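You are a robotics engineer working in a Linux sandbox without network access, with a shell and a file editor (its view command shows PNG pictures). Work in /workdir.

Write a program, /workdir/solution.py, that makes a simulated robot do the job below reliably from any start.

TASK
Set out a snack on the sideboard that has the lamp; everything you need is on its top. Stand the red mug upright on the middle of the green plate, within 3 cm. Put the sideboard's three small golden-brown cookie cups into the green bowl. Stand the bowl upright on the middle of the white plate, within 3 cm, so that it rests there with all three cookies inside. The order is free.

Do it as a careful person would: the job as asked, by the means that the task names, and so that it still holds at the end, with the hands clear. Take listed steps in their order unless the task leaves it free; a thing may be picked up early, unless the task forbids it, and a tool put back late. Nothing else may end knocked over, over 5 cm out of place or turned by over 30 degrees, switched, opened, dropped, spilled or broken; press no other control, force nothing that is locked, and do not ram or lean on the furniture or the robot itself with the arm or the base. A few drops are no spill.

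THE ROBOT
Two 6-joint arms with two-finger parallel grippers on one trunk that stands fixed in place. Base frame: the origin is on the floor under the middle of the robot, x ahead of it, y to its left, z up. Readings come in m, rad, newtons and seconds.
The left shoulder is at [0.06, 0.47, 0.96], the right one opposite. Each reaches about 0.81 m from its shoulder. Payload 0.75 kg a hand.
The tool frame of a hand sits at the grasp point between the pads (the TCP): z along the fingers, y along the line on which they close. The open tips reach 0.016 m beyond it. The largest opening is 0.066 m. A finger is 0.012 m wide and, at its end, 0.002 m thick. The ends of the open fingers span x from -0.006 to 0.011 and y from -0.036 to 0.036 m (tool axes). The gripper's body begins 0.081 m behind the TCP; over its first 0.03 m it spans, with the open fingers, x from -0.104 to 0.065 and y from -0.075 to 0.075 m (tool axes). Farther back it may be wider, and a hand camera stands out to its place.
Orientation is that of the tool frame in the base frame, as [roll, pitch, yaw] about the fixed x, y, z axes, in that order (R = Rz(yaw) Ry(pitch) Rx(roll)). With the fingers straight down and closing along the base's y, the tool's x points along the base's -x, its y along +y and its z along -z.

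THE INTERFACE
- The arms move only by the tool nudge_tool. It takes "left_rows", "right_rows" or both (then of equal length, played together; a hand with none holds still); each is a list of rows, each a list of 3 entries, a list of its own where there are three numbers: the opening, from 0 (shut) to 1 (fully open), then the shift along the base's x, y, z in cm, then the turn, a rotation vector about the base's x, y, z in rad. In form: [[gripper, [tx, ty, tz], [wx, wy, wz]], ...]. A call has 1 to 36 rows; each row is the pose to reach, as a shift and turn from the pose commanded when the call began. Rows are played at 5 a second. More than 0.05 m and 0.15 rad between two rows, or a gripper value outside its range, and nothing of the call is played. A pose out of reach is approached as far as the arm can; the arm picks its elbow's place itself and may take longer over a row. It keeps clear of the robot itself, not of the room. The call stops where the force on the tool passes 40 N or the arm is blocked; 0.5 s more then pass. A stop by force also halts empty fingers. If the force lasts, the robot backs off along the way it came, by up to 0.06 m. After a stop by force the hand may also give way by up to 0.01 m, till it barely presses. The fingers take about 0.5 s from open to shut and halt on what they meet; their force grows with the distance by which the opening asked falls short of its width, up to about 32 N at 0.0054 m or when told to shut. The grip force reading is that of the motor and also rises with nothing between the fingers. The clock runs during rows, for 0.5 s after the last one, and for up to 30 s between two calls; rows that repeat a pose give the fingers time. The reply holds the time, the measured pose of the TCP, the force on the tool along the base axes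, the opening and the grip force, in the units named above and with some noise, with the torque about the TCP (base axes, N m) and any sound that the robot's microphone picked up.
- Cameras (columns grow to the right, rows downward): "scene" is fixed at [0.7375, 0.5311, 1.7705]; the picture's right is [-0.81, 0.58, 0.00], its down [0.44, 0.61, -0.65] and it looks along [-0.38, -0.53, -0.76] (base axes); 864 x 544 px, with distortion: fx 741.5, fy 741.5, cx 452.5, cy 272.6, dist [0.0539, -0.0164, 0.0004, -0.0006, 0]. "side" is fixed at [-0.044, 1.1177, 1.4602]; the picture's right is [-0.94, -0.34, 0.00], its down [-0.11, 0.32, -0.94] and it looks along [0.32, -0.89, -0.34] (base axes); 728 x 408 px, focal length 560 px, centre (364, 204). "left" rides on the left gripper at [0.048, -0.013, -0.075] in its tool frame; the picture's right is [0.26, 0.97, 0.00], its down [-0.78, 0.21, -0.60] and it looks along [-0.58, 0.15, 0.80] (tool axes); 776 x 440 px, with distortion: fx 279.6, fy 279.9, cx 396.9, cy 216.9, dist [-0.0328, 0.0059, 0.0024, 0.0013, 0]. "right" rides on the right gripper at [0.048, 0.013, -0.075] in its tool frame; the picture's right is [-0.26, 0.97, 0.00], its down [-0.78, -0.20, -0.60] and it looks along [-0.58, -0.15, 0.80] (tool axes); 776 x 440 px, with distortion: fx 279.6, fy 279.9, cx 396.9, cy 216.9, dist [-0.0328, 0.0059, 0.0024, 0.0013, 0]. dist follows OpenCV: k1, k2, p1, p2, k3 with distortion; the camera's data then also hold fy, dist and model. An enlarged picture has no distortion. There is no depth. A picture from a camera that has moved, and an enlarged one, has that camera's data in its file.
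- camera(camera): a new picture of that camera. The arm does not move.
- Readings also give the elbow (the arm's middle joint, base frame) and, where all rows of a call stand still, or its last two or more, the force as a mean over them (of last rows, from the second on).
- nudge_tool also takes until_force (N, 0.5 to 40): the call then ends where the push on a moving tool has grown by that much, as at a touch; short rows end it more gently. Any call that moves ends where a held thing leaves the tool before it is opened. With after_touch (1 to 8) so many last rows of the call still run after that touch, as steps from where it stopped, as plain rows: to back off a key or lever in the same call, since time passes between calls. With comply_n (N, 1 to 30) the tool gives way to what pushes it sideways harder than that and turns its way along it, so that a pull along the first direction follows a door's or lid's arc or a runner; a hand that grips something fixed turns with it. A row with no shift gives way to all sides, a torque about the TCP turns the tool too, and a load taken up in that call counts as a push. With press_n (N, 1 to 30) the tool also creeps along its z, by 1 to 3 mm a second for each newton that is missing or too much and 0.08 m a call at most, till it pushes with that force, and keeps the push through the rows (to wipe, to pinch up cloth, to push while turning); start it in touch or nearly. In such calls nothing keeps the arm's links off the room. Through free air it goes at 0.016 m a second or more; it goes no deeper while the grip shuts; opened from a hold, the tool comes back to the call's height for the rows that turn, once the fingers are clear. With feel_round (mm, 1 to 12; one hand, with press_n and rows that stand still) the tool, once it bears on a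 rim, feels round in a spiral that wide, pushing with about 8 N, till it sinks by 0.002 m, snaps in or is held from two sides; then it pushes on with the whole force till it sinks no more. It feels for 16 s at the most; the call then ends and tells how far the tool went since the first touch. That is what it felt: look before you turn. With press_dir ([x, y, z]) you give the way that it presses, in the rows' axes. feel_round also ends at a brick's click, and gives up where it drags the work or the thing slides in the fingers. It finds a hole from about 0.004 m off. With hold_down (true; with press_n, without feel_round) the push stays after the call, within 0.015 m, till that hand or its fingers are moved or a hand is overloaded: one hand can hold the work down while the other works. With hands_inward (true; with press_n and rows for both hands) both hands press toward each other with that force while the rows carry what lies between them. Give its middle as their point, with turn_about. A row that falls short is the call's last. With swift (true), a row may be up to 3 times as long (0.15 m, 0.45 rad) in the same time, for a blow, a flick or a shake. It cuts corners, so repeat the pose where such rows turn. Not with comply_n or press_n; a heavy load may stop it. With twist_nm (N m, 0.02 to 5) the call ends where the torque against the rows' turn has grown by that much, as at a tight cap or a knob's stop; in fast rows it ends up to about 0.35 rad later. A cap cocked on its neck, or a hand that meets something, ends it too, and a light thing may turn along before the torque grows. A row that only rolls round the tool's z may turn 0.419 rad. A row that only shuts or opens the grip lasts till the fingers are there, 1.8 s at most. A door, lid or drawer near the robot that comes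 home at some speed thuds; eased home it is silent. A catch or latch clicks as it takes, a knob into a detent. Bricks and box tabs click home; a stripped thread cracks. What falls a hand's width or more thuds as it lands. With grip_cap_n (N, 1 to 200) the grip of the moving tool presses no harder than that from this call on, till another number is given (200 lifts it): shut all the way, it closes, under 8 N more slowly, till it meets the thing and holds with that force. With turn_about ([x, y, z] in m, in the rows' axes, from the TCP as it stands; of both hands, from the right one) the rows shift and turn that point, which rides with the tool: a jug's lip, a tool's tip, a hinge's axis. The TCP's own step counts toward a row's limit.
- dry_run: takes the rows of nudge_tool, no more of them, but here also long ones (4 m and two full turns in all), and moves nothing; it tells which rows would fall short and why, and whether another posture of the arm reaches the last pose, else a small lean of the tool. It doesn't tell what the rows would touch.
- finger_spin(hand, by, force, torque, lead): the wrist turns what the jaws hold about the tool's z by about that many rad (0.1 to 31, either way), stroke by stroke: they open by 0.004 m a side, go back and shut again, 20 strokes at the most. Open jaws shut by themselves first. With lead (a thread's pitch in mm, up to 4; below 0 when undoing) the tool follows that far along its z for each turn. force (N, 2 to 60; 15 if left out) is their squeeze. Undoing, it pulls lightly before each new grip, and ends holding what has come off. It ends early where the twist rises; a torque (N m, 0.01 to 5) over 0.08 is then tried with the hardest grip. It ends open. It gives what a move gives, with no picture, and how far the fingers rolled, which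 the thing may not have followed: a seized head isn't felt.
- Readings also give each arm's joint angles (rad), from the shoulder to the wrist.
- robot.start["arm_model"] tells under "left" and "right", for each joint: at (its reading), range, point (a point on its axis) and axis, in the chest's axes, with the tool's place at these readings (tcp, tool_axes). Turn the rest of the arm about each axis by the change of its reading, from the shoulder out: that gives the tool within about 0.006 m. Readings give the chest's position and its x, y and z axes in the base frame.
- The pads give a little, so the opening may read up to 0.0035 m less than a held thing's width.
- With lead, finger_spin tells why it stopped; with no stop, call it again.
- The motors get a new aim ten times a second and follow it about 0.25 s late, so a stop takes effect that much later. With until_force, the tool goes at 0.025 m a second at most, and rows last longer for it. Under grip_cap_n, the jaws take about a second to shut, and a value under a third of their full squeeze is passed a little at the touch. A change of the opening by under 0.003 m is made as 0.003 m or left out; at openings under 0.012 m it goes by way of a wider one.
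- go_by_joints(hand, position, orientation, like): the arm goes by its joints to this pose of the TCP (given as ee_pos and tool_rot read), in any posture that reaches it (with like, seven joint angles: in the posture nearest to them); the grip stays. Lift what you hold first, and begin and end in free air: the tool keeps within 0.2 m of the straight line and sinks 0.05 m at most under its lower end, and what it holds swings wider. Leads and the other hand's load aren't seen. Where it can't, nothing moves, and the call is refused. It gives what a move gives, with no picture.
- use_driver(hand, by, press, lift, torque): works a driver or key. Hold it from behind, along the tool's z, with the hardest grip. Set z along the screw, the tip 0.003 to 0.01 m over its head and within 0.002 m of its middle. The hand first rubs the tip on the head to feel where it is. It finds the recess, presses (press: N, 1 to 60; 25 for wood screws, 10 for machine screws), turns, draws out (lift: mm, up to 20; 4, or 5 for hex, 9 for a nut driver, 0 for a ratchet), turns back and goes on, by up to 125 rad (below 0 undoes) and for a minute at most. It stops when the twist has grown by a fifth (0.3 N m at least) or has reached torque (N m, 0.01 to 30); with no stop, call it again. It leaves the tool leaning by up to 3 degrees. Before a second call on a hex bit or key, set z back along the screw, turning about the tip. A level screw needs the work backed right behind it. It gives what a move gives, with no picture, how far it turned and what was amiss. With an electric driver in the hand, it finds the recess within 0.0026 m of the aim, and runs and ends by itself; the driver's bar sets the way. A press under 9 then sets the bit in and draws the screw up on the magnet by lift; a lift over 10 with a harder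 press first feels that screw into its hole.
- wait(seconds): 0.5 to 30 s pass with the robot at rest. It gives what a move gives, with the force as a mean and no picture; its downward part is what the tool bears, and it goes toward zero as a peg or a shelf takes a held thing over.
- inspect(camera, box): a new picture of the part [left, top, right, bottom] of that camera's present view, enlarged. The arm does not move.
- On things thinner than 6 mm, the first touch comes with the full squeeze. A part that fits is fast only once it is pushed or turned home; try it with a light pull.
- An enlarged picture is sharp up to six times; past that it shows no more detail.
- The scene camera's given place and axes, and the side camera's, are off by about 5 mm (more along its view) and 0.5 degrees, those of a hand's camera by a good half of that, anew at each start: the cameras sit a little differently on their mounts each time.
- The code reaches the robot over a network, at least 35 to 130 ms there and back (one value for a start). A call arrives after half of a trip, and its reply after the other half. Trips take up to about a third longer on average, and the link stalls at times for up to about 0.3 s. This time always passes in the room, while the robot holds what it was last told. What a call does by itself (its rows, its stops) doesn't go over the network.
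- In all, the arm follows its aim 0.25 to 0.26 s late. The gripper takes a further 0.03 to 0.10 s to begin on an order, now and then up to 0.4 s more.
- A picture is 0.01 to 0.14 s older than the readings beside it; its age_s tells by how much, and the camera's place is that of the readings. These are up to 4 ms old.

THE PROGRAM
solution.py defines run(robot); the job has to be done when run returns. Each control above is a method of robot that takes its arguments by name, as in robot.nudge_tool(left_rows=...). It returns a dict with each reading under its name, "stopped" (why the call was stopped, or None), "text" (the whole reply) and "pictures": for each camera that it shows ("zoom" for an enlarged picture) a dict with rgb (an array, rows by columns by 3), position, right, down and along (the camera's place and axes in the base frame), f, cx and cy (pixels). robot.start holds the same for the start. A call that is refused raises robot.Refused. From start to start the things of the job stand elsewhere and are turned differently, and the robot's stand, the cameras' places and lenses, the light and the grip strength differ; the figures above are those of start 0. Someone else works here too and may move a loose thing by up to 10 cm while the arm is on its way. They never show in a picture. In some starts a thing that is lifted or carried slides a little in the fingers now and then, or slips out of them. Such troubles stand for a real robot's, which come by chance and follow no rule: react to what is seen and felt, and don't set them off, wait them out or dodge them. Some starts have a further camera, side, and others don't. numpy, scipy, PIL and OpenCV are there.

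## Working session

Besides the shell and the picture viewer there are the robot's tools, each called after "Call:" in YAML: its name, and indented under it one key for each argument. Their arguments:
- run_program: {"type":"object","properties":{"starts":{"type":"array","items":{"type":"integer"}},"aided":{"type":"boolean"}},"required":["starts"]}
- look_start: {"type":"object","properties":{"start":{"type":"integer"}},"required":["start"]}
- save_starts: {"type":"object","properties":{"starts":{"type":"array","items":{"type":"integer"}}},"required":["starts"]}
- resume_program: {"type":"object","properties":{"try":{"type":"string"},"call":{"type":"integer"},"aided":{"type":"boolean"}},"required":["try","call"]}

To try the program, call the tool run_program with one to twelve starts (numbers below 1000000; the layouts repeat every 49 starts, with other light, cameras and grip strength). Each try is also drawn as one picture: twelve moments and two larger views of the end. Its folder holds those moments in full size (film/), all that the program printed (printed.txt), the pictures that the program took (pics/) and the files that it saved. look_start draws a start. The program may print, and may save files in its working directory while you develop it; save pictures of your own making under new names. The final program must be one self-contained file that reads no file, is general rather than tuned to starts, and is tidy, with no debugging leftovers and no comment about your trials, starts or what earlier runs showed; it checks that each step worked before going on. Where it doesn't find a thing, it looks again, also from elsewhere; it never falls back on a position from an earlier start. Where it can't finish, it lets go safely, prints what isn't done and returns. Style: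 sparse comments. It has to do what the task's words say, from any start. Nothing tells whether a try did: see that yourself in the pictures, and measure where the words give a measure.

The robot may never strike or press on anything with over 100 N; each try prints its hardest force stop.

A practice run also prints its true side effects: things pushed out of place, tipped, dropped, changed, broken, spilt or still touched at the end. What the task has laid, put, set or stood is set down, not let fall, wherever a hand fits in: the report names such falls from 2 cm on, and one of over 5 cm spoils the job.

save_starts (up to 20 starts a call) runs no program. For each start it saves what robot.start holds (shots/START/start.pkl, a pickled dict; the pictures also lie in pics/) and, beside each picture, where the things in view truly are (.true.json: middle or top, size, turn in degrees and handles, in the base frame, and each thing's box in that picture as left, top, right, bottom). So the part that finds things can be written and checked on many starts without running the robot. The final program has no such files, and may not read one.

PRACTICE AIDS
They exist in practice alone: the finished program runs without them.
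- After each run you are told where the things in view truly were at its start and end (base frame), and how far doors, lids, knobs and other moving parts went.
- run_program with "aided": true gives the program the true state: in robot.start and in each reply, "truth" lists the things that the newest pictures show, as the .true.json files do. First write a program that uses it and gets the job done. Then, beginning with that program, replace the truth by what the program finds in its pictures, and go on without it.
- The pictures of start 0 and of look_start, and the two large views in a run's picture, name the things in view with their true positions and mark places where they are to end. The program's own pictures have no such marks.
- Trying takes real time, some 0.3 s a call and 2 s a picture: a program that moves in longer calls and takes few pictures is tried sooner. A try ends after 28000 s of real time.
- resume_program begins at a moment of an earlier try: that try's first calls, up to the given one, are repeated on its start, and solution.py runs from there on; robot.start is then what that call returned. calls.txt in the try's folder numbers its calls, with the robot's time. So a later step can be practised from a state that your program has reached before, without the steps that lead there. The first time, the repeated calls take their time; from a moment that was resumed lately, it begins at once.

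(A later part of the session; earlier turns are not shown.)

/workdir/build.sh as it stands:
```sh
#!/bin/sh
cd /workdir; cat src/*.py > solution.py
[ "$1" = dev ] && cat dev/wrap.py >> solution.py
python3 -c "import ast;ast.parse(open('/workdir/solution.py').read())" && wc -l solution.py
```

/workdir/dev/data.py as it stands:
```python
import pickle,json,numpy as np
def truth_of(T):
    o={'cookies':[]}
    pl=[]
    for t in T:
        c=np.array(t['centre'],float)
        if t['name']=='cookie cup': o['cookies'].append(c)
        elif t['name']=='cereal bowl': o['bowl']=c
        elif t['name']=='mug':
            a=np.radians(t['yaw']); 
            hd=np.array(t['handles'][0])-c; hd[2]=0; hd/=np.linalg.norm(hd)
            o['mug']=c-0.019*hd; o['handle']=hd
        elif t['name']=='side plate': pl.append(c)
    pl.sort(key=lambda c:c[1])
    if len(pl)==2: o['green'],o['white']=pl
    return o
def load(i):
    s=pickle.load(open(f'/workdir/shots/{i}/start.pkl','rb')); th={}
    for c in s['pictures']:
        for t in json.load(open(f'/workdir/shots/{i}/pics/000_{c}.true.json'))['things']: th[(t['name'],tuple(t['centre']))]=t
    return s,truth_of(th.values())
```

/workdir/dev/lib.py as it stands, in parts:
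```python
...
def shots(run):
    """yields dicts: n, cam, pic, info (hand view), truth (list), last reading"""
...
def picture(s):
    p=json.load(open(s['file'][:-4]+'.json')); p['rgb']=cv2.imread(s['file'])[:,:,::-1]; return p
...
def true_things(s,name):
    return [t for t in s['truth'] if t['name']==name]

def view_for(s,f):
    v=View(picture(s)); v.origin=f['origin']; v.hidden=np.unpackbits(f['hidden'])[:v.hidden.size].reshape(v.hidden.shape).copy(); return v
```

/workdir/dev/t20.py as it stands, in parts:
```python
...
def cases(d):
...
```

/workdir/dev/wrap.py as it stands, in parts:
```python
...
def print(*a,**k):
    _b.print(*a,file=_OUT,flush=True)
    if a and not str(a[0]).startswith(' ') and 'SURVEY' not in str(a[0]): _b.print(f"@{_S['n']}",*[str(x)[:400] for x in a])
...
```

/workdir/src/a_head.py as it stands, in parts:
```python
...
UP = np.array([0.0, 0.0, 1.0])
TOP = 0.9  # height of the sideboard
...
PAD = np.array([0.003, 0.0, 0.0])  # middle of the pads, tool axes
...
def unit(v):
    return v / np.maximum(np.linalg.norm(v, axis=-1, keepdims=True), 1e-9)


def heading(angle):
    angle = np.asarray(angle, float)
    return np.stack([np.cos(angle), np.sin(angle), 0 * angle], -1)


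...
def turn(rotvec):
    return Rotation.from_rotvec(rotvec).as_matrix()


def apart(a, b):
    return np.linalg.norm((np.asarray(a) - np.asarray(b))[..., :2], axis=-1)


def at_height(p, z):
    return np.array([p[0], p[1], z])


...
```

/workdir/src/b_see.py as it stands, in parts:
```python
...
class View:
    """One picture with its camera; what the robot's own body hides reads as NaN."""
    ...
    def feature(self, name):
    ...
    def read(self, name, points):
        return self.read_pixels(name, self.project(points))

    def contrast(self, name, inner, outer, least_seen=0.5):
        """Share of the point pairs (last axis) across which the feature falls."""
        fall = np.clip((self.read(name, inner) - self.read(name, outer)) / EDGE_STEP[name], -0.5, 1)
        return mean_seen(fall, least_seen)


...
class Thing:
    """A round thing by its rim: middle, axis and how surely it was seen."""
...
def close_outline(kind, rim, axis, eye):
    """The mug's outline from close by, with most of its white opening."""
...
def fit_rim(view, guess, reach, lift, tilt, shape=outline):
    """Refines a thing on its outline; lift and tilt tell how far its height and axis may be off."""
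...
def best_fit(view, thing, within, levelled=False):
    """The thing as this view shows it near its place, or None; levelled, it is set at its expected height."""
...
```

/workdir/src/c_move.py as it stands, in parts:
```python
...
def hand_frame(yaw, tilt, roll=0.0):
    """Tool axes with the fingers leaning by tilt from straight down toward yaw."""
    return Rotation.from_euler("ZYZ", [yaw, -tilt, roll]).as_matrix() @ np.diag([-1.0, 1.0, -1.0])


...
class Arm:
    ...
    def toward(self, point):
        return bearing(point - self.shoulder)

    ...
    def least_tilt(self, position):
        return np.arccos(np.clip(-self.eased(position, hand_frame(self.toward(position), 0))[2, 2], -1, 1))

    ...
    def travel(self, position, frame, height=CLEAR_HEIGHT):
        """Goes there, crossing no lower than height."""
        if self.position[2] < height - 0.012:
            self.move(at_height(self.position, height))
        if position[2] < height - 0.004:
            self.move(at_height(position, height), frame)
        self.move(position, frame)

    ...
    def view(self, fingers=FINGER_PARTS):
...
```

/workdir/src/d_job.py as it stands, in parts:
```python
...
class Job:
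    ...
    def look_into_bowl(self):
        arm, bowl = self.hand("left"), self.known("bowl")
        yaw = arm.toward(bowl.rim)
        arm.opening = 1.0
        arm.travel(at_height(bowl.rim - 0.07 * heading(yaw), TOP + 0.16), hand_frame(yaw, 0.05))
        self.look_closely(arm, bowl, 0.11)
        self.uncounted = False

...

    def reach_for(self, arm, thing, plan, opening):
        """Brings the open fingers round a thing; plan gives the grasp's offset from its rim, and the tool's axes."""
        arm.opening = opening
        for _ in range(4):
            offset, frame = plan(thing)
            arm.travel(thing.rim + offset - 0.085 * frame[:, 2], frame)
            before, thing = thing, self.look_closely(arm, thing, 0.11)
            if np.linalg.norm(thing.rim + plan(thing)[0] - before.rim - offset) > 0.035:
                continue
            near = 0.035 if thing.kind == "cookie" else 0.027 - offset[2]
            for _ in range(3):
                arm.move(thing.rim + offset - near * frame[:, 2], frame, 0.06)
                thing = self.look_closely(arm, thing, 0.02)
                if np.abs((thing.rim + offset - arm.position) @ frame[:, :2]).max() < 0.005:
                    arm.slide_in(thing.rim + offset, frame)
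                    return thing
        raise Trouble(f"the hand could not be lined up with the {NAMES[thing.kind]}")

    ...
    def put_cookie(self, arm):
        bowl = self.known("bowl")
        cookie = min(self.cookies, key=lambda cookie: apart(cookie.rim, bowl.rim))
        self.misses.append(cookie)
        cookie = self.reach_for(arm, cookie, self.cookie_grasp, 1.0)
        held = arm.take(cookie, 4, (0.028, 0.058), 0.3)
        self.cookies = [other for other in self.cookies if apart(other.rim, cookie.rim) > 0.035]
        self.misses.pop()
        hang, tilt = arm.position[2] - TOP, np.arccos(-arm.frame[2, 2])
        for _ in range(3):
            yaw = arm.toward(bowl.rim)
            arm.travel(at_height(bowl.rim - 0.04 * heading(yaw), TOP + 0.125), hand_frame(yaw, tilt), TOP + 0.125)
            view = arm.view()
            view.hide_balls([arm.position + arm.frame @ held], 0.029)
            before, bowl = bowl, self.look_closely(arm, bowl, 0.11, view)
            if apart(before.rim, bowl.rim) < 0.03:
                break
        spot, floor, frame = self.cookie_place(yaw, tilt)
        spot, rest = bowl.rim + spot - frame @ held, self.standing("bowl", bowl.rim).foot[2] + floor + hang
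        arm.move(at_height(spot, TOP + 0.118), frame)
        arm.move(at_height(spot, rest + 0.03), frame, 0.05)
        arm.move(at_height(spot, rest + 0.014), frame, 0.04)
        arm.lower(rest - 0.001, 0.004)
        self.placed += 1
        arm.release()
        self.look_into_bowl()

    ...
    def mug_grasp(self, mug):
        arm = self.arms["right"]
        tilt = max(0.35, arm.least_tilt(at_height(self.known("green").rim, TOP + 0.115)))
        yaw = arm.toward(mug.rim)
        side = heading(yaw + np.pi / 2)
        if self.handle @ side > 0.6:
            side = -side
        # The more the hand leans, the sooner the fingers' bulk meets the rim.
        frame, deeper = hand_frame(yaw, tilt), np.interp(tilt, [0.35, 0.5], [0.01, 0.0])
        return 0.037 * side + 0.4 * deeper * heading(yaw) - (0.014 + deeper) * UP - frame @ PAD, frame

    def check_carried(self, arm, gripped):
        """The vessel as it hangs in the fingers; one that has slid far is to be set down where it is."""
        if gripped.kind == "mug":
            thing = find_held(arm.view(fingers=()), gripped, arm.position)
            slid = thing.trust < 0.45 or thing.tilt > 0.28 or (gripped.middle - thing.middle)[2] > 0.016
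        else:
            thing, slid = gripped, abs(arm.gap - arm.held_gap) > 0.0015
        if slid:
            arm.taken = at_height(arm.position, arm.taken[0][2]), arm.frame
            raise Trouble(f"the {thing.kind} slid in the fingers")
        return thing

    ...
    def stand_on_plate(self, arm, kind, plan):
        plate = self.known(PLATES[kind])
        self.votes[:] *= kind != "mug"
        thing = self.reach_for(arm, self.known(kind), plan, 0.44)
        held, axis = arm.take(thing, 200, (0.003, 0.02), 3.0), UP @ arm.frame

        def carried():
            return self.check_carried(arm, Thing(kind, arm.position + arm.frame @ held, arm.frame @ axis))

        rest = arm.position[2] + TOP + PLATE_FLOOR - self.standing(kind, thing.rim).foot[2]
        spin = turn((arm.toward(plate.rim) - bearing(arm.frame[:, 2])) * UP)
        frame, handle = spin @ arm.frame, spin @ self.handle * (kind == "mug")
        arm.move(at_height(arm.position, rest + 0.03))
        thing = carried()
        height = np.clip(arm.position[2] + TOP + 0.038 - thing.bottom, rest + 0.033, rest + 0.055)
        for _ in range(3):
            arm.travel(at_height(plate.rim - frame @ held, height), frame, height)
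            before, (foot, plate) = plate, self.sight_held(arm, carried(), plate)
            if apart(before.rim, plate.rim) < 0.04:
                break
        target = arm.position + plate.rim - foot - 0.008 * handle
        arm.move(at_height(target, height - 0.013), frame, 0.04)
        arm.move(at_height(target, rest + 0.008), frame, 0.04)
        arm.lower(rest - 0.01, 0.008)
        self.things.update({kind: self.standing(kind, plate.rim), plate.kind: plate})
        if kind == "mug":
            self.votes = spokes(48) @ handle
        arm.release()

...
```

```bash
cd /workdir/dev && cat > t21.py <<'E'
from t20 import *
import t20
def fh(view, mug, pinch, lo, hi, spread, reach, top, wall):
    view.maps['red']=np.clip(view.feature('red'),lo,hi)
    def shape(kind,rim,axis,eye):
        o=close_outline(kind,rim,axis,eye); keep=np.r_[np.arange(0,40,wall),40:130]
        return [a[keep] for a in o]
    inward = unit(np.cross(mug.axis, np.cross(mug.rim - pinch, mug.axis)))
    angles = itertools.product(np.linspace(-0.16, 0.4, 9), np.linspace(-0.35, 0.35, 11), np.linspace(-0.36, 0.36, 13))
    swings = turn(np.array(list(angles)) @ [np.cross(mug.axis, inward), inward, mug.axis])
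    guesses = []
    for slide in np.arange(-0.004, 0.045, 0.004):
        rim = mug.rim + (0.037 - (mug.rim - pinch) @ inward) * inward - slide * mug.axis
        points, _, inside = shape("mug", rim, mug.axis, view.origin)
        pairs = (pinch + (points + way * (inside - points) - pinch) @ swings.transpose(0, 2, 1) for way in (0.5, -0.5))
        score = view.contrast("red", *pairs, 0.8)
        swing = swings[np.argmax(score)]
        guesses.append(Thing("mug", pinch + swing @ (rim - pinch), swing @ mug.axis, score.max()))
    guesses.sort(key=lambda guess: -guess.trust)
    fits = [fit_rim(view, guess, reach, spread, 0.08, shape) for guess in guesses[:top]]
    return guesses[0],max(fits, key=lambda fit: fit.trust)
V=eval(sys.argv[1])
def job(c):
    s=c['s']; i=s['info']; g=Thing('mug',c['rim'],c['axis']); o=[]
    for a in V:
        v=View(picture(s),i['R']@i['mount'])
        o.append([(1000*((g.middle-f.middle)[2]-c['tdrop']),np.degrees(f.tilt)-c['ttilt'],f.trust*100) for f in fh(v,g,i['p'],*a)])
    return o
if __name__=='__main__':
    C=sum((cases(d) for r in ('011','012','013') for d in sorted(glob.glob(f'/workdir/runs/{r}*'))),[])
    hard={('011_start22', 174), ('011_start22', 198), ('011_start22', 203), ('011_start24', 292),('011_start24', 201), ('011_start26', 205), ('012_start13', 170), ('012_start18', 30), ('012_start18', 112),('012_start18', 14), ('012_start22', 47), ('012_start22', 66), ('012_start22', 85),('012_start25', 63)}
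    C=[c for k,c in enumerate(C) if (c['s']['run'],c['s']['n']) in hard or c['s']['run'][:3]=='013' and c['s']['n']<127 or c['tdrop']>0.012]
    R=np.array(Pool(2).map(job,C)); P=[0,10,50,90,100]; print(len(C))
    for k,a in enumerate(V):
        for j in (0,1): print(a if j==0 else ' '*len(str(a)),*[np.percentile(R[:,k,j,m],P) for m in range(3)],(abs(R[:,k,j,0])>7).sum())
E
time python3 t21.py "[(-9,9,0.006,0.004,3,1),(0.6,9,0.006,0.004,3,1),(0.75,9,0.006,0.004,3,1),(0.6,9,0.003,0.003,3,2),(0.6,1.3,0.003,0.003,3,1),(0.75,1.5,0.003,0.003,3,1)]"
```

```text
37
(-9, 9, 0.006, 0.004, 3, 1) [-6.1 -2.2  2.8 14.  22.4] [-8.  -3.1  4.9 11.1 16.3] [46.7 60.1 66.1 78.5 85.3] 14
                            [-6.2 -4.7  0.3 10.1 14.4] [-6.8 -1.   0.5  8.9 13.1] [54.9 56.3 69.6 87.3 90.8] 11
(0.6, 9, 0.006, 0.004, 3, 1) [-6.4 -4.   1.3 12.3 18.7] [-8.  -0.8  2.3 11.1 16.3] [49.5 53.6 61.3 70.6 83.5] 12
                             [-7.7 -5.8 -0.5  3.5  4.8] [-5.7 -1.4  0.1  1.5  5.2] [50.4 55.7 70.9 86.8 89.2] 2
(0.75, 9, 0.006, 0.004, 3, 1) [-6.4 -2.   2.5 12.3 18.8] [-4.2 -1.3  2.4 11.8 16.5] [45.1 50.8 57.2 68.1 78.3] 11
                              [-7.8 -5.5 -0.5  2.9  4.8] [-2.8 -1.6  0.3  1.9 11.5] [47.8 57.  70.8 82.6 85.5] 1
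(0.6, 9, 0.003, 0.003, 3, 2) [-5.8 -4.7  2.5 12.9 18.7] [-8.  -0.9  2.9 10.2 16.3] [50.4 55.5 63.5 74.1 83.8] 14
                             [-7.1 -5.1 -0.4  5.9  9.9] [-10.6  -1.2   0.4   5.7   7.9] [46.2 53.5 68.6 85.1 90. ] 5
(0.6, 1.3, 0.003, 0.003, 3, 1) [-6.6 -4.7  2.4 12.3 18.7] [-8.  -2.2  3.1  9.8 16.3] [43.3 48.8 57.  69.9 82.9] 14
                               [-7.2 -5.2 -0.4  4.9 14.2] [-10.5  -1.2   0.5   3.1   9.8] [46.2 51.1 62.4 83.8 87.9] 4
(0.75, 1.5, 0.003, 0.003, 3, 1) [-6.4 -2.3  2.5 12.3 22.4] [-4.2 -1.2  2.4 11.1 16.5] [43.1 48.9 55.1 67.3 78.3] 11
                                [-7.3 -5.5  0.4  3.7  7.8] [-9.9 -1.3  0.7  1.8 11.6] [47.9 56.7 67.2 82.1 85.5] 2
real	2m30.265s
user	4m8.700s
sys	0m33.770s
```

```bash
cd /workdir/dev && cat reg.py && cat > t22.py <<'E'
from lib import *
from multiprocessing import Pool
def job(d):
    R=[]
    for s in shots(d):
        for f in s['fits']:
            if f['kind']!='mug': continue
            T=true_things(s,'mug')
            if not T: continue
            t=T[0]; c=np.array(t['centre'],float); h=np.array(t['handles'][0])-c; h[2]=0; c=c-0.019*unit(h); o=[]
            for lo in (-9,0.65):
                v=view_for(s,f); v.maps['red']=np.maximum(v.feature('red'),lo)
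                r=best_fit(v,Thing('mug',f['guess'],f['axis']),f['within'],f['levelled'])
                o.append((np.nan,np.nan,np.nan) if r is None else (1000*apart(r.middle,c),r.trust*100,np.degrees(r.tilt)-t['tilt']))
            R.append((s['cam'],c[2]>0.965,t['tilt']>40 or apart(c,f['guess'])>0.04,o))
    return R
if __name__=='__main__':
    R=sum(Pool(2).map(job,sorted(d for r in sys.argv[1:] for d in glob.glob(f'/workdir/runs/{r}*'))),[])
    for key in sorted({r[:3] for r in R}):
        X=np.array([r[3] for r in R if r[:3]==key]); print(key,len(X))
        for k in (0,1): print('   none',np.isnan(X[:,k,0]).sum(),*[np.nanpercentile(X[:,k,m],[0,10,50,90,100]) for m in range(3)])
E
time python3 t22.py 010 013
```

```text
from lib import *
import sys,time
kinds=sys.argv[1].split(','); runs=sys.argv[2:]
H={'cookie':0.004,'bowl':0.034,'mug':0.047,'green':0.009,'white':0.009}
dirs=sorted(d for r in runs for d in glob.glob(f'/workdir/runs/{r}*'))
st={}
for d in dirs:
    for s in shots(d):
        for f in s['fits']:
            if f['kind'] not in kinds: continue
            v=view_for(s,f); t0=time.time(); o=best_fit(v,Thing(f['kind'],f['guess'],f.get('axis',UP)),f['within'],f['levelled']); dt=time.time()-t0
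            T=truth_of(s['truth']) if s['truth'] else {}; k=f['kind']; t=T.get(k)
            if k=='cookie' and T.get('cookies'): t=min(T['cookies'],key=lambda c:apart(c,f['guess'] if o is None else o.rim))
            e=None if o is None or t is None else (o.rim-t-H[k]*UP)*1000
            old=f['out']; ch=(o is None)!=(old is None) or (o is not None and np.linalg.norm(o.rim-old[0])>0.005)
            if o is not None: st.setdefault((k,s['cam']=='scene'),[]).append((o.trust,dt))
            if ch or (o is not None and o.trust<0.72) or (o is None and t is not None and apart(t,f['guess'])<f['within']):
                print(s['run'],s['n'],s['cam'],k,'old',None if old is None else (np.round(old[0]*1000).astype(int).tolist(),round(old[2],2)),'new',None if o is None else (np.round(o.rim*1000).astype(int).tolist(),round(o.trust,2),round(np.degrees(o.tilt))),'e',e)
for k,v in st.items(): v=np.array(v); print(k,len(v),np.round(np.percentile(v[:,0],[0,5,25,50]),2).tolist(),'t',round(v[:,1].mean(),2))
('left', np.False_, True) 6
   none 1 [69.7 70.5 75.4 79.6 80.2] [55.4 55.4 57.1 62.1 64.3] [-66.7 -66.6 -66.3 -66.1 -66. ]
   none 4 [70.9 70.9 71.  71.  71.1] [55.4 55.4 55.4 55.4 55.4] [-66.6 -66.6 -66.6 -66.5 -66.5]
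('right', np.False_, np.False_) 58
   none 0 [ 0.8  2.8  7.  13.6 18.4] [68.9 76.4 85.1 90.5 94.6] [0.2 1.  1.9 4.4 6.4]
   none 0 [ 0.9  2.2  7.5 12.9 17.6] [72.7 76.2 84.5 89.8 98.2] [0.4 1.  1.9 4.8 6.6]
('right', np.False_, True) 5
   none 4 [8.8 8.8 8.8 8.8 8.8] [90.7 90.7 90.7 90.7 90.7] [1.3 1.3 1.3 1.3 1.3]
   none 4 [8.5 8.5 8.5 8.5 8.5] [90.7 90.7 90.7 90.7 90.7] [1.6 1.6 1.6 1.6 1.6]
('scene', np.False_, np.False_) 107
   none 1 [ 1.   2.5  6.7 15.8 36.5] [ 76.8  82.1  91.1  98.2 100. ] [0.1 0.2 0.5 0.8 1.4]
   none 1 [ 1.3  2.6  6.5 14.7 35.9] [ 73.2  80.4  86.2  97.1 100. ] [0.1 0.3 0.7 1.2 1.5]
('scene', np.False_, True) 13
   none 13 [nan nan nan nan nan] [nan nan nan nan nan] [nan nan nan nan nan]
   none 13 [nan nan nan nan nan] [nan nan nan nan nan] [nan nan nan nan nan]
('scene', np.True_, np.False_) 24
   none 1 [ 1.5  2.5  6.3 10.7 14.9] [ 65.5  73.9  92.   97.7 100. ] [-5.4 -1.4 -0.6  0.6  1.9]
   none 1 [ 0.7  3.   5.8 12.3 13.8] [63.8 71.6 87.  97.4 97.7] [-8.3 -2.4 -0.8  1.3  1.9]
real	2m1.736s
user	3m41.850s
sys	0m0.864s
```

```bash
cd /workdir && python3 - <<'E'
p='src/b_see.py'; s=open(p).read()
s=s.replace('''    inward = unit(np.cross(mug.axis, np.cross(mug.rim - pinch, mug.axis)))
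''','''    view.maps["red"] = np.maximum(view.feature("red"), 0.65)  # shading inside the opening is no edge
    inward = unit(np.cross(mug.axis, np.cross(mug.rim - pinch, mug.axis)))
''')
open(p,'w').write(s)
p='src/d_job.py'; s=open(p).read()
s=s.replace('''        # The more the hand leans, the sooner the fingers' bulk meets the rim.
        frame, deeper = hand_frame(yaw, tilt), np.interp(tilt, [0.35, 0.5], [0.01, 0.0])
        return 0.037 * side + 0.4 * deeper * heading(yaw) - (0.014 + deeper) * UP - frame @ PAD, frame''','''        frame = hand_frame(yaw, tilt)
        return 0.037 * side - 0.014 * UP - frame @ PAD, frame''')
s=s.replace('''            near = 0.035 if thing.kind == "cookie" else 0.027 - offset[2]
''','').replace("def reach_for(self, arm, thing, plan, opening):","def reach_for(self, arm, thing, plan, opening, near):")
s=s.replace("self.cookie_grasp, 1.0)","self.cookie_grasp, 1.0, 0.035)").replace("plan, 0.44)","plan, 0.44, 0.042)").replace("thing.trust < 0.45","thing.trust < 0.4")
s=s.replace('''        yaw = arm.toward(bowl.rim)
        arm.opening = 1.0
        arm.travel(at_height(bowl.rim - 0.07 * heading(yaw), TOP + 0.16), hand_frame(yaw, 0.05))
''','''        yaw = arm.toward(bowl.rim)
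        above = at_height(bowl.rim - 0.07 * heading(yaw), TOP + 0.16)
        arm.opening = 1.0
        arm.travel(above - 0.06 * arm.least_tilt(above) * heading(yaw), hand_frame(yaw, 0.05))
''')
open(p,'w').write(s)
E
./build.sh dev; grep -h "content" runs/01[03]*/log.txt | awk '{print $5, $3}' | sort -k1,1n -k2,2n | awk '{a[$1]=a[$1]" "$2} END{for(k in a) print k":"a[k]}'
```

```text
1157 solution.py
1: 129 129 130 136 136 137 138 139 140 142 143 144 145 145 148 148 148 149 149 151 151 152 156 156 162 162
2: 224 247 259 261 261 262 263 275 277 281 282 283 286 288 290 291 291 298 306 309 310 312 316 323 337
3: 365 373 374 376 377 380 382 383 384 385 386 388 392 394 397 399 401 405 405 406 408 408 409 409 410 413 414 415 415 416 420 422 423 425 426 427 428 429 429 430 433 435 438 438 439 443 445 447 449 449 456 467 475
```

Call:
run_program:
  starts: [37,38,39,49,50,51,52,53,54,55,56,57]
  aided: true

```text
start 37: the program ran to its end; ended at 221 s after 155 calls; force stops 0; side effects: none; picture: runs/014_start37/film.png
truly, at the start (base frame, m): mug middle [0.298, -0.191, 0.947], turned -90.0 degrees; side plate middle [0.55, -0.135, 0.91], turned -90.0 degrees; cookie cup middle [0.287, 0.171, 0.92], turned -171.0 degrees; cereal bowl middle [0.357, 0.019, 0.934], turned -174.0 degrees; cookie cup middle [0.384, 0.24, 0.921], turned 48.0 degrees; cookie cup middle [0.326, 0.322, 0.92], turned -47.0 degrees; side plate middle [0.56, 0.07, 0.911], turned -90.0 degrees; table lamp cord middle [0.597, 0.178, 0.913]; lamp knob middle [0.349, 0.564, 0.985], turned to 90.0 degrees (shut 0.0, open 90.0)
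truly, at the end (base frame, m): mug middle [0.544, -0.143, 0.954], turned -90.0 degrees; side plate middle [0.55, -0.135, 0.91], turned -90.0 degrees; cookie cup middle [0.543, 0.051, 0.94], turned 131.0 degrees; cereal bowl middle [0.558, 0.072, 0.941], turned 166.0 degrees; cookie cup middle [0.559, 0.093, 0.938], turned -5.0 degrees; cookie cup middle [0.586, 0.059, 0.947], turned -57.0 degrees; side plate middle [0.56, 0.07, 0.911], turned -90.0 degrees; lamp knob middle [0.349, 0.564, 0.985], turned to 90.0 degrees (shut 0.0, open 90.0); table lamp middle [0.349, 0.652, 1.075], turned -90.0 degrees; table lamp cord middle [0.597, 0.178, 0.913]
truly, parts that move: lamp knob turns from 0 (shut) to 90 (open) degrees: 90 at the start, 90 to 90 on the way, 90 at the end; right sideboard drawer slides from 0 (shut) to 340 (open) mm: 0 at the start, 0 to 0 on the way, 0 at the end
@14 Looking again: the cookie is not where it was.
@155 END 155 calls 218s real 418

start 38: the program ran to its end; ended at 246 s after 172 calls; force stops 0; side effects: none; picture: runs/014_start38/film.png
truly, at the start (base frame, m): mug middle [0.311, -0.095, 0.947], turned -90.0 degrees; side plate middle [0.55, -0.035, 0.91], turned -90.0 degrees; cookie cup middle [0.291, 0.271, 0.92], turned 163.0 degrees; cereal bowl middle [0.349, 0.133, 0.934], turned -93.0 degrees; cookie cup middle [0.392, 0.375, 0.921], turned -100.0 degrees; cookie cup middle [0.317, 0.445, 0.92], turned -79.0 degrees; side plate middle [0.56, 0.17, 0.911], turned -90.0 degrees; table lamp cord middle [0.597, 0.278, 0.913]; lamp knob middle [0.349, 0.664, 0.985], turned to 90.0 degrees (shut 0.0, open 90.0)
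truly, at the end (base frame, m): mug middle [0.547, -0.036, 0.954], turned -65.0 degrees; side plate middle [0.55, -0.035, 0.91], turned -90.0 degrees; cookie cup middle [0.543, 0.164, 0.935], turned -149.0 degrees; cereal bowl middle [0.561, 0.167, 0.941], turned -29.0 degrees; cookie cup middle [0.585, 0.151, 0.947], turned -119.0 degrees; cookie cup middle [0.571, 0.196, 0.948], turned 3.0 degrees; side plate middle [0.56, 0.17, 0.911], turned -90.0 degrees; lamp knob middle [0.349, 0.664, 0.985], turned to 90.0 degrees (shut 0.0, open 90.0); table lamp cord middle [0.597, 0.278, 0.913]; right sideboard drawer middle [0.472, 0.116, 0.761], slid to 0.0 (shut 0.0, open 0.34)
truly, parts that move: lamp knob turns from 0 (shut) to 90 (open) degrees: 90 at the start, 90 to 90 on the way, 90 at the end; right sideboard drawer slides from 0 (shut) to 340 (open) mm: 0 at the start, 0 to 0 on the way, 0 at the end; wide sideboard drawer slides from 0 (shut) to 340 (open) mm: 0 at the start, 0 to 0 on the way, 0 at the end
@172 END 172 calls 242s real 454

start 39: the program ran to its end; ended at 196 s after 137 calls; force stops 0; side effects: none; picture: runs/014_start39/film.png
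truly, at the start (base frame, m): mug middle [0.397, -0.195, 0.947], turned -90.0 degrees; side plate middle [0.55, -0.135, 0.91], turned -90.0 degrees; cookie cup middle [0.331, 0.18, 0.92], turned 148.0 degrees; cereal bowl middle [0.347, 0.034, 0.934], turned -102.0 degrees; cookie cup middle [0.415, 0.248, 0.921], turned 81.0 degrees; cookie cup middle [0.323, 0.258, 0.92], turned -114.0 degrees; side plate middle [0.56, 0.07, 0.911], turned -90.0 degrees; table lamp cord middle [0.597, 0.178, 0.913]; lamp knob middle [0.349, 0.564, 0.985], turned to 90.0 degrees (shut 0.0, open 90.0)
truly, at the end (base frame, m): mug middle [0.54, -0.148, 0.954], turned -94.0 degrees; side plate middle [0.55, -0.135, 0.91], turned -90.0 degrees; cookie cup middle [0.54, 0.067, 0.935], turned -175.0 degrees; cereal bowl middle [0.558, 0.068, 0.941], turned -61.0 degrees; cookie cup middle [0.58, 0.085, 0.947], turned 139.0 degrees; cookie cup middle [0.572, 0.04, 0.948], turned -145.0 degrees; side plate middle [0.56, 0.07, 0.911], turned -90.0 degrees; lamp knob middle [0.349, 0.564, 0.985], turned to 90.0 degrees (shut 0.0, open 90.0); table lamp middle [0.349, 0.652, 1.075], turned -90.0 degrees; table lamp cord middle [0.597, 0.178, 0.913]
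truly, parts that move: lamp knob turns from 0 (shut) to 90 (open) degrees: 90 at the start, 90 to 90 on the way, 90 at the end; right sideboard drawer slides from 0 (shut) to 340 (open) mm: 0 at the start, 0 to 0 on the way, 0 at the end
@137 END 137 calls 192s real 388

start 49: the program ran to its end; ended at 227 s after 155 calls; force stops 0; side effects: none; picture: runs/014_start49/film.png
truly, at the start (base frame, m): mug middle [0.392, -0.149, 0.947], turned -90.0 degrees; side plate middle [0.6, -0.185, 0.91], turned -90.0 degrees; cookie cup middle [0.39, 0.133, 0.92], turned -96.0 degrees; cereal bowl middle [0.394, 0.005, 0.934], turned -174.0 degrees; cookie cup middle [0.337, 0.199, 0.921], turned 177.0 degrees; cookie cup middle [0.391, 0.293, 0.92], turned 118.0 degrees; side plate middle [0.61, 0.02, 0.911], turned -90.0 degrees; lamp knob middle [0.399, 0.514, 0.985], turned to 90.0 degrees (shut 0.0, open 90.0); table lamp cord middle [0.647, 0.128, 0.913]; table lamp middle [0.399, 0.602, 1.075], turned -90.0 degrees
truly, at the end (base frame, m): mug middle [0.594, -0.198, 0.954], turned -79.0 degrees; side plate middle [0.6, -0.185, 0.91], turned -90.0 degrees; cookie cup middle [0.608, 0.04, 0.935], turned -137.0 degrees; cereal bowl middle [0.606, 0.022, 0.941], turned 154.0 degrees; cookie cup middle [0.586, 0.0, 0.946], turned 134.0 degrees; cookie cup middle [0.632, 0.005, 0.948], turned 107.0 degrees; side plate middle [0.61, 0.02, 0.911], turned -90.0 degrees; table lamp middle [0.399, 0.602, 1.075], turned -90.0 degrees
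truly, parts that move: lamp knob turns from 0 (shut) to 90 (open) degrees: 90 at the start, 90 to 90 on the way, 90 at the end; right sideboard drawer slides from 0 (shut) to 340 (open) mm: 0 at the start, 0 to 0 on the way, 0 at the end; wide sideboard drawer slides from 0 (shut) to 340 (open) mm: 0 at the start, 0 to 0 on the way, 0 at the end
@36 Looking again: the cookie is not where it was.
@155 END 155 calls 224s real 443

start 50: the program ran to its end; ended at 191 s after 136 calls; force stops 0; side effects: none; picture: runs/014_start50/film.png
truly, at the start (base frame, m): mug middle [0.396, -0.159, 0.947], turned -90.0 degrees; side plate middle [0.6, -0.185, 0.91], turned -90.0 degrees; cookie cup middle [0.394, 0.133, 0.92], turned -102.0 degrees; cereal bowl middle [0.43, 0.0, 0.934], turned -90.0 degrees; cookie cup middle [0.465, 0.121, 0.921], turned -96.0 degrees; cookie cup middle [0.387, 0.225, 0.92], turned -163.0 degrees; side plate middle [0.61, 0.02, 0.911], turned -90.0 degrees; lamp knob middle [0.399, 0.514, 0.985], turned to 90.0 degrees (shut 0.0, open 90.0); table lamp cord middle [0.647, 0.128, 0.913]
truly, at the end (base frame, m): mug middle [0.593, -0.194, 0.954], turned -107.0 degrees; side plate middle [0.6, -0.185, 0.91], turned -90.0 degrees; cookie cup middle [0.623, 0.046, 0.941], turned -13.0 degrees; cereal bowl middle [0.604, 0.026, 0.941], turned -52.0 degrees; cookie cup middle [0.584, 0.027, 0.937], turned -48.0 degrees; cookie cup middle [0.62, 0.002, 0.946], turned 179.0 degrees; side plate middle [0.61, 0.02, 0.911], turned -90.0 degrees; lamp knob middle [0.399, 0.514, 0.985], turned to 90.0 degrees (shut 0.0, open 90.0); table lamp middle [0.399, 0.602, 1.075], turned -90.0 degrees
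truly, parts that move: lamp knob turns from 0 (shut) to 90 (open) degrees: 90 at the start, 90 to 90 on the way, 90 at the end; right sideboard drawer slides from 0 (shut) to 340 (open) mm: 0 at the start, 0 to 0 on the way, 0 at the end; wide sideboard drawer slides from 0 (shut) to 340 (open) mm: 0 at the start, 0 to 0 on the way, 0 at the end
@136 END 136 calls 187s real 377

start 51: the program ran to its end; ended at 218 s after 155 calls; force stops 0; side effects: none; picture: runs/014_start51/film.png
truly, at the start (base frame, m): mug middle [0.351, -0.195, 0.947], turned -90.0 degrees; side plate middle [0.551, -0.153, 0.91], turned 89.0 degrees; cookie cup middle [0.292, 0.172, 0.92], turned 138.0 degrees; cereal bowl middle [0.353, 0.041, 0.934], turned 92.0 degrees; cookie cup middle [0.401, 0.197, 0.921], turned -79.0 degrees; cookie cup middle [0.328, 0.359, 0.92], turned 36.0 degrees; side plate middle [0.56, 0.07, 0.911], turned -90.0 degrees; table lamp cord middle [0.597, 0.178, 0.913]; lamp knob middle [0.349, 0.564, 0.985], turned to 90.0 degrees (shut 0.0, open 90.0)
truly, at the end (base frame, m): mug middle [0.549, -0.165, 0.954], turned -94.0 degrees; side plate middle [0.551, -0.153, 0.91], turned 89.0 degrees; cookie cup middle [0.541, 0.065, 0.935], turned -167.0 degrees; cereal bowl middle [0.559, 0.063, 0.941], turned 149.0 degrees; cookie cup middle [0.579, 0.04, 0.947], turned -80.0 degrees; cookie cup middle [0.578, 0.086, 0.947], turned 133.0 degrees; side plate middle [0.56, 0.07, 0.911], turned -90.0 degrees; lamp knob middle [0.349, 0.564, 0.985], turned to 90.0 degrees (shut 0.0, open 90.0); table lamp middle [0.349, 0.652, 1.075], turned -90.0 degrees; table lamp cord middle [0.597, 0.178, 0.913]
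truly, parts that move: lamp knob turns from 0 (shut) to 90 (open) degrees: 90 at the start, 90 to 90 on the way, 90 at the end; right sideboard drawer slides from 0 (shut) to 340 (open) mm: 0 at the start, 0 to 0 on the way, 0 at the end; wide sideboard drawer slides from 0 (shut) to 340 (open) mm: 0 at the start, 0 to 0 on the way, 0 at the end
@60 Looking again: the cookie is not where it was.
@155 END 155 calls 215s real 418

start 52: the program ran to its end; ended at 205 s after 140 calls; force stops 0; side effects: none; picture: runs/014_start52/film.png
truly, at the start (base frame, m): mug middle [0.376, -0.187, 0.947], turned -90.0 degrees; side plate middle [0.55, -0.135, 0.91], turned -90.0 degrees; cookie cup middle [0.342, 0.184, 0.92], turned -77.0 degrees; cereal bowl middle [0.335, 0.013, 0.934], turned 61.0 degrees; cookie cup middle [0.39, 0.288, 0.921], turned 36.0 degrees; cookie cup middle [0.346, 0.377, 0.92], turned 26.0 degrees; side plate middle [0.56, 0.07, 0.911], turned -90.0 degrees; table lamp cord middle [0.597, 0.178, 0.913]; lamp knob middle [0.349, 0.564, 0.985], turned to 90.0 degrees (shut 0.0, open 90.0)
truly, at the end (base frame, m): mug middle [0.549, -0.143, 0.954], turned -94.0 degrees; side plate middle [0.55, -0.135, 0.91], turned -90.0 degrees; cookie cup middle [0.563, 0.081, 0.935], turned -126.0 degrees; cereal bowl middle [0.559, 0.063, 0.941], turned 40.0 degrees; cookie cup middle [0.543, 0.039, 0.943], turned -61.0 degrees; cookie cup middle [0.588, 0.042, 0.948], turned 26.0 degrees; side plate middle [0.56, 0.07, 0.911], turned -90.0 degrees; lamp knob middle [0.349, 0.564, 0.985], turned to 90.0 degrees (shut 0.0, open 90.0); table lamp middle [0.349, 0.652, 1.075], turned -90.0 degrees; table lamp cord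 middle [0.597, 0.178, 0.913]
truly, parts that move: lamp knob turns from 0 (shut) to 90 (open) degrees: 90 at the start, 90 to 90 on the way, 90 at the end; right sideboard drawer slides from 0 (shut) to 340 (open) mm: 0 at the start, 0 to 0 on the way, 0 at the end; wide sideboard drawer slides from 0 (shut) to 340 (open) mm: 0 at the start, 0 to 0 on the way, 0 at the end
@140 END 140 calls 202s real 389

start 53: the program ran to its end; ended at 200 s after 143 calls; force stops 0; side effects: none; picture: runs/014_start53/film.png
truly, at the start (base frame, m): mug middle [0.388, -0.242, 0.947], turned -90.0 degrees; side plate middle [0.6, -0.185, 0.91], turned -90.0 degrees; cookie cup middle [0.354, 0.127, 0.92], turned -32.0 degrees; cereal bowl middle [0.389, -0.004, 0.934], turned -179.0 degrees; cookie cup middle [0.464, 0.163, 0.921], turned -104.0 degrees; cookie cup middle [0.396, 0.333, 0.92], turned 71.0 degrees; side plate middle [0.61, 0.02, 0.911], turned -90.0 degrees; lamp knob middle [0.399, 0.514, 0.985], turned to 90.0 degrees (shut 0.0, open 90.0); table lamp cord middle [0.647, 0.128, 0.913]; table lamp middle [0.399, 0.602, 1.075], turned -90.0 degrees
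truly, at the end (base frame, m): mug middle [0.593, -0.19, 0.954], turned -96.0 degrees; side plate middle [0.6, -0.185, 0.91], turned -90.0 degrees; cookie cup middle [0.584, 0.015, 0.936], turned 2.0 degrees; cereal bowl middle [0.604, 0.018, 0.941], turned -134.0 degrees; cookie cup middle [0.629, 0.028, 0.944], turned -46.0 degrees; cookie cup middle [0.612, -0.017, 0.948], turned 42.0 degrees; side plate middle [0.609, 0.02, 0.911], turned -90.0 degrees; lamp knob middle [0.399, 0.514, 0.985], turned to 90.0 degrees (shut 0.0, open 90.0); table lamp middle [0.399, 0.602, 1.075], turned -90.0 degrees
truly, parts that move: lamp knob turns from 0 (shut) to 90 (open) degrees: 90 at the start, 90 to 90 on the way, 90 at the end; right sideboard drawer slides from 0 (shut) to 340 (open) mm: 0 at the start, 0 to 0 on the way, 0 at the end; wide sideboard drawer slides from 0 (shut) to 340 (open) mm: 0 at the start, 0 to 0 on the way, 0 at the end
@143 END 143 calls 197s real 407

start 54: the program ran to its end; ended at 187 s after 134 calls; force stops 0; side effects: none; picture: runs/014_start54/film.png
truly, at the start (base frame, m): mug middle [0.324, -0.122, 0.947], turned -90.0 degrees; side plate middle [0.51, -0.148, 0.91], turned -178.0 degrees; cookie cup middle [0.308, 0.179, 0.92], turned -16.0 degrees; cereal bowl middle [0.38, 0.05, 0.934], turned -90.0 degrees; cookie cup middle [0.401, 0.176, 0.921], turned 58.0 degrees; cookie cup middle [0.343, 0.359, 0.92], turned 61.0 degrees; side plate middle [0.56, 0.07, 0.911], turned -90.0 degrees; table lamp cord middle [0.597, 0.178, 0.913]; right sideboard drawer middle [0.472, 0.016, 0.761], slid to 0.0 (shut 0.0, open 0.34)
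truly, at the end (base frame, m): mug middle [0.51, -0.154, 0.954], turned -107.0 degrees; side plate middle [0.51, -0.148, 0.91], turned -178.0 degrees; cookie cup middle [0.592, 0.058, 0.946], turned 7.0 degrees; cereal bowl middle [0.566, 0.07, 0.941], turned -22.0 degrees; cookie cup middle [0.548, 0.063, 0.937], turned 129.0 degrees; cookie cup middle [0.573, 0.099, 0.947], turned 149.0 degrees; side plate middle [0.56, 0.07, 0.911], turned -90.0 degrees; lamp knob middle [0.349, 0.564, 0.985], turned to 90.0 degrees (shut 0.0, open 90.0); table lamp middle [0.349, 0.652, 1.075], turned -90.0 degrees
truly, parts that move: right sideboard drawer slides from 0 (shut) to 340 (open) mm: 0 at the start, 0 to 0 on the way, 0 at the end; lamp knob turns from 0 (shut) to 90 (open) degrees: 90 at the start, 90 to 90 on the way, 90 at the end; wide sideboard drawer slides from 0 (shut) to 340 (open) mm: 0 at the start, 0 to 0 on the way, 0 at the end
@134 END 134 calls 183s real 362

start 55: the program ran to its end; ended at 192 s after 136 calls; force stops 0; side effects: none; picture: runs/014_start55/film.png
truly, at the start (base frame, m): mug middle [0.382, -0.18, 0.947], turned -90.0 degrees; side plate middle [0.6, -0.135, 0.91], turned -90.0 degrees; cookie cup middle [0.351, 0.177, 0.92], turned 91.0 degrees; cereal bowl middle [0.386, 0.034, 0.934], turned 92.0 degrees; cookie cup middle [0.426, 0.164, 0.921], turned -180.0 degrees; cookie cup middle [0.367, 0.274, 0.92], turned -17.0 degrees; side plate middle [0.61, 0.07, 0.911], turned -90.0 degrees; lamp knob middle [0.399, 0.564, 0.985], turned to 90.0 degrees (shut 0.0, open 90.0); table lamp cord middle [0.647, 0.178, 0.913]
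truly, at the end (base frame, m): mug middle [0.594, -0.143, 0.954], turned -83.0 degrees; side plate middle [0.6, -0.135, 0.91], turned -90.0 degrees; cookie cup middle [0.629, 0.084, 0.945], turned 167.0 degrees; cereal bowl middle [0.609, 0.065, 0.941], turned 140.0 degrees; cookie cup middle [0.591, 0.06, 0.936], turned -44.0 degrees; cookie cup middle [0.628, 0.037, 0.949], turned -35.0 degrees; side plate middle [0.61, 0.07, 0.911], turned -90.0 degrees; table lamp middle [0.399, 0.652, 1.075], turned -90.0 degrees
truly, parts that move: lamp knob turns from 0 (shut) to 90 (open) degrees: 90 at the start, 90 to 90 on the way, 90 at the end; right sideboard drawer slides from 0 (shut) to 340 (open) mm: 0 at the start, 0 to 0 on the way, 0 at the end; wide sideboard drawer slides from 0 (shut) to 340 (open) mm: 0 at the start, 0 to 0 on the way, 0 at the end
@136 END 136 calls 189s real 365

start 56: the program ran to its end; ended at 187 s after 138 calls; force stops 0; side effects: none; picture: runs/014_start56/film.png
truly, at the start (base frame, m): mug middle [0.395, -0.172, 0.947], turned -90.0 degrees; side plate middle [0.55, -0.135, 0.91], turned -90.0 degrees; cookie cup middle [0.301, 0.174, 0.92], turned 14.0 degrees; cereal bowl middle [0.38, 0.05, 0.934], turned -90.0 degrees; cookie cup middle [0.394, 0.168, 0.921], turned -75.0 degrees; cookie cup middle [0.308, 0.266, 0.92], turned 111.0 degrees; side plate middle [0.56, 0.07, 0.911], turned -90.0 degrees; table lamp cord middle [0.597, 0.178, 0.913]; lamp knob middle [0.349, 0.564, 0.985], turned to 90.0 degrees (shut 0.0, open 90.0); right sideboard drawer middle [0.472, 0.016, 0.761], slid to 0.0 (shut 0.0, open 0.34)
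truly, at the end (base frame, m): mug middle [0.545, -0.142, 0.954], turned -95.0 degrees; side plate middle [0.55, -0.135, 0.91], turned -90.0 degrees; cookie cup middle [0.582, 0.089, 0.947], turned 106.0 degrees; cereal bowl middle [0.563, 0.067, 0.941], turned -31.0 degrees; cookie cup middle [0.544, 0.065, 0.937], turned 34.0 degrees; cookie cup middle [0.581, 0.042, 0.947], turned 104.0 degrees; side plate middle [0.56, 0.07, 0.911], turned -90.0 degrees; table lamp middle [0.349, 0.652, 1.075], turned -90.0 degrees; table lamp cord middle [0.597, 0.178, 0.913]
truly, parts that move: lamp knob turns from 0 (shut) to 90 (open) degrees: 90 at the start, 90 to 90 on the way, 90 at the end; right sideboard drawer slides from 0 (shut) to 340 (open) mm: 0 at the start, 0 to 0 on the way, 0 at the end; wide sideboard drawer slides from 0 (shut) to 340 (open) mm: 0 at the start, 0 to 0 on the way, 0 at the end
@138 END 138 calls 184s real 367

start 57: the program ran to its end; ended at 207 s after 139 calls; force stops 0; side effects: none; picture: runs/014_start57/film.png
truly, at the start (base frame, m): mug middle [0.366, -0.157, 0.947], turned -90.0 degrees; side plate middle [0.55, -0.135, 0.91], turned -90.0 degrees; cookie cup middle [0.288, 0.167, 0.92], turned -177.0 degrees; cereal bowl middle [0.318, 0.033, 0.934], turned -87.0 degrees; cookie cup middle [0.424, 0.217, 0.921], turned -78.0 degrees; cookie cup middle [0.315, 0.309, 0.92], turned 45.0 degrees; side plate middle [0.56, 0.07, 0.911], turned -90.0 degrees; table lamp cord middle [0.597, 0.178, 0.913]; lamp knob middle [0.349, 0.564, 0.985], turned to 90.0 degrees (shut 0.0, open 90.0)
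truly, at the end (base frame, m): mug middle [0.554, -0.145, 0.954], turned -99.0 degrees; side plate middle [0.55, -0.135, 0.91], turned -90.0 degrees; cookie cup middle [0.562, 0.084, 0.935], turned 150.0 degrees; cereal bowl middle [0.558, 0.066, 0.941], turned -109.0 degrees; cookie cup middle [0.541, 0.044, 0.946], turned -161.0 degrees; cookie cup middle [0.588, 0.05, 0.95], turned 59.0 degrees; side plate middle [0.559, 0.07, 0.911], turned -90.0 degrees; lamp knob middle [0.349, 0.564, 0.985], turned to 90.0 degrees (shut 0.0, open 90.0); table lamp middle [0.349, 0.652, 1.075], turned -90.0 degrees; table lamp cord middle [0.597, 0.178, 0.913]
truly, parts that move: lamp knob turns from 0 (shut) to 90 (open) degrees: 90 at the start, 90 to 90 on the way, 90 at the end; right sideboard drawer slides from 0 (shut) to 340 (open) mm: 0 at the start, 0 to 0 on the way, 0 at the end; wide sideboard drawer slides from 0 (shut) to 340 (open) mm: 0 at the start, 0 to 0 on the way, 0 at the end
@139 END 139 calls 204s real 404
```

```bash
cd /workdir; ls; ls runs | tail -20; wc -l src/*.py; cat build.sh
```

```text
build.sh
dev
pics
runs
shots
solution.py
src
start0
013_start29
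013_start30
013_start31
013_start32
013_start33
013_start34
013_start35
013_start36
014_start37
014_start38
014_start39
014_start49
014_start50
014_start51
014_start52
014_start53
014_start54
014_start55
014_start56
014_start57
   89 src/a_head.py
  367 src/b_see.py
  216 src/c_move.py
  400 src/d_job.py
 1072 total
#!/bin/sh
cd /workdir; cat src/*.py > solution.py
[ "$1" = dev ] && cat dev/wrap.py >> solution.py
python3 -c "import ast;ast.parse(open('/workdir/solution.py').read())" && wc -l solution.py
```

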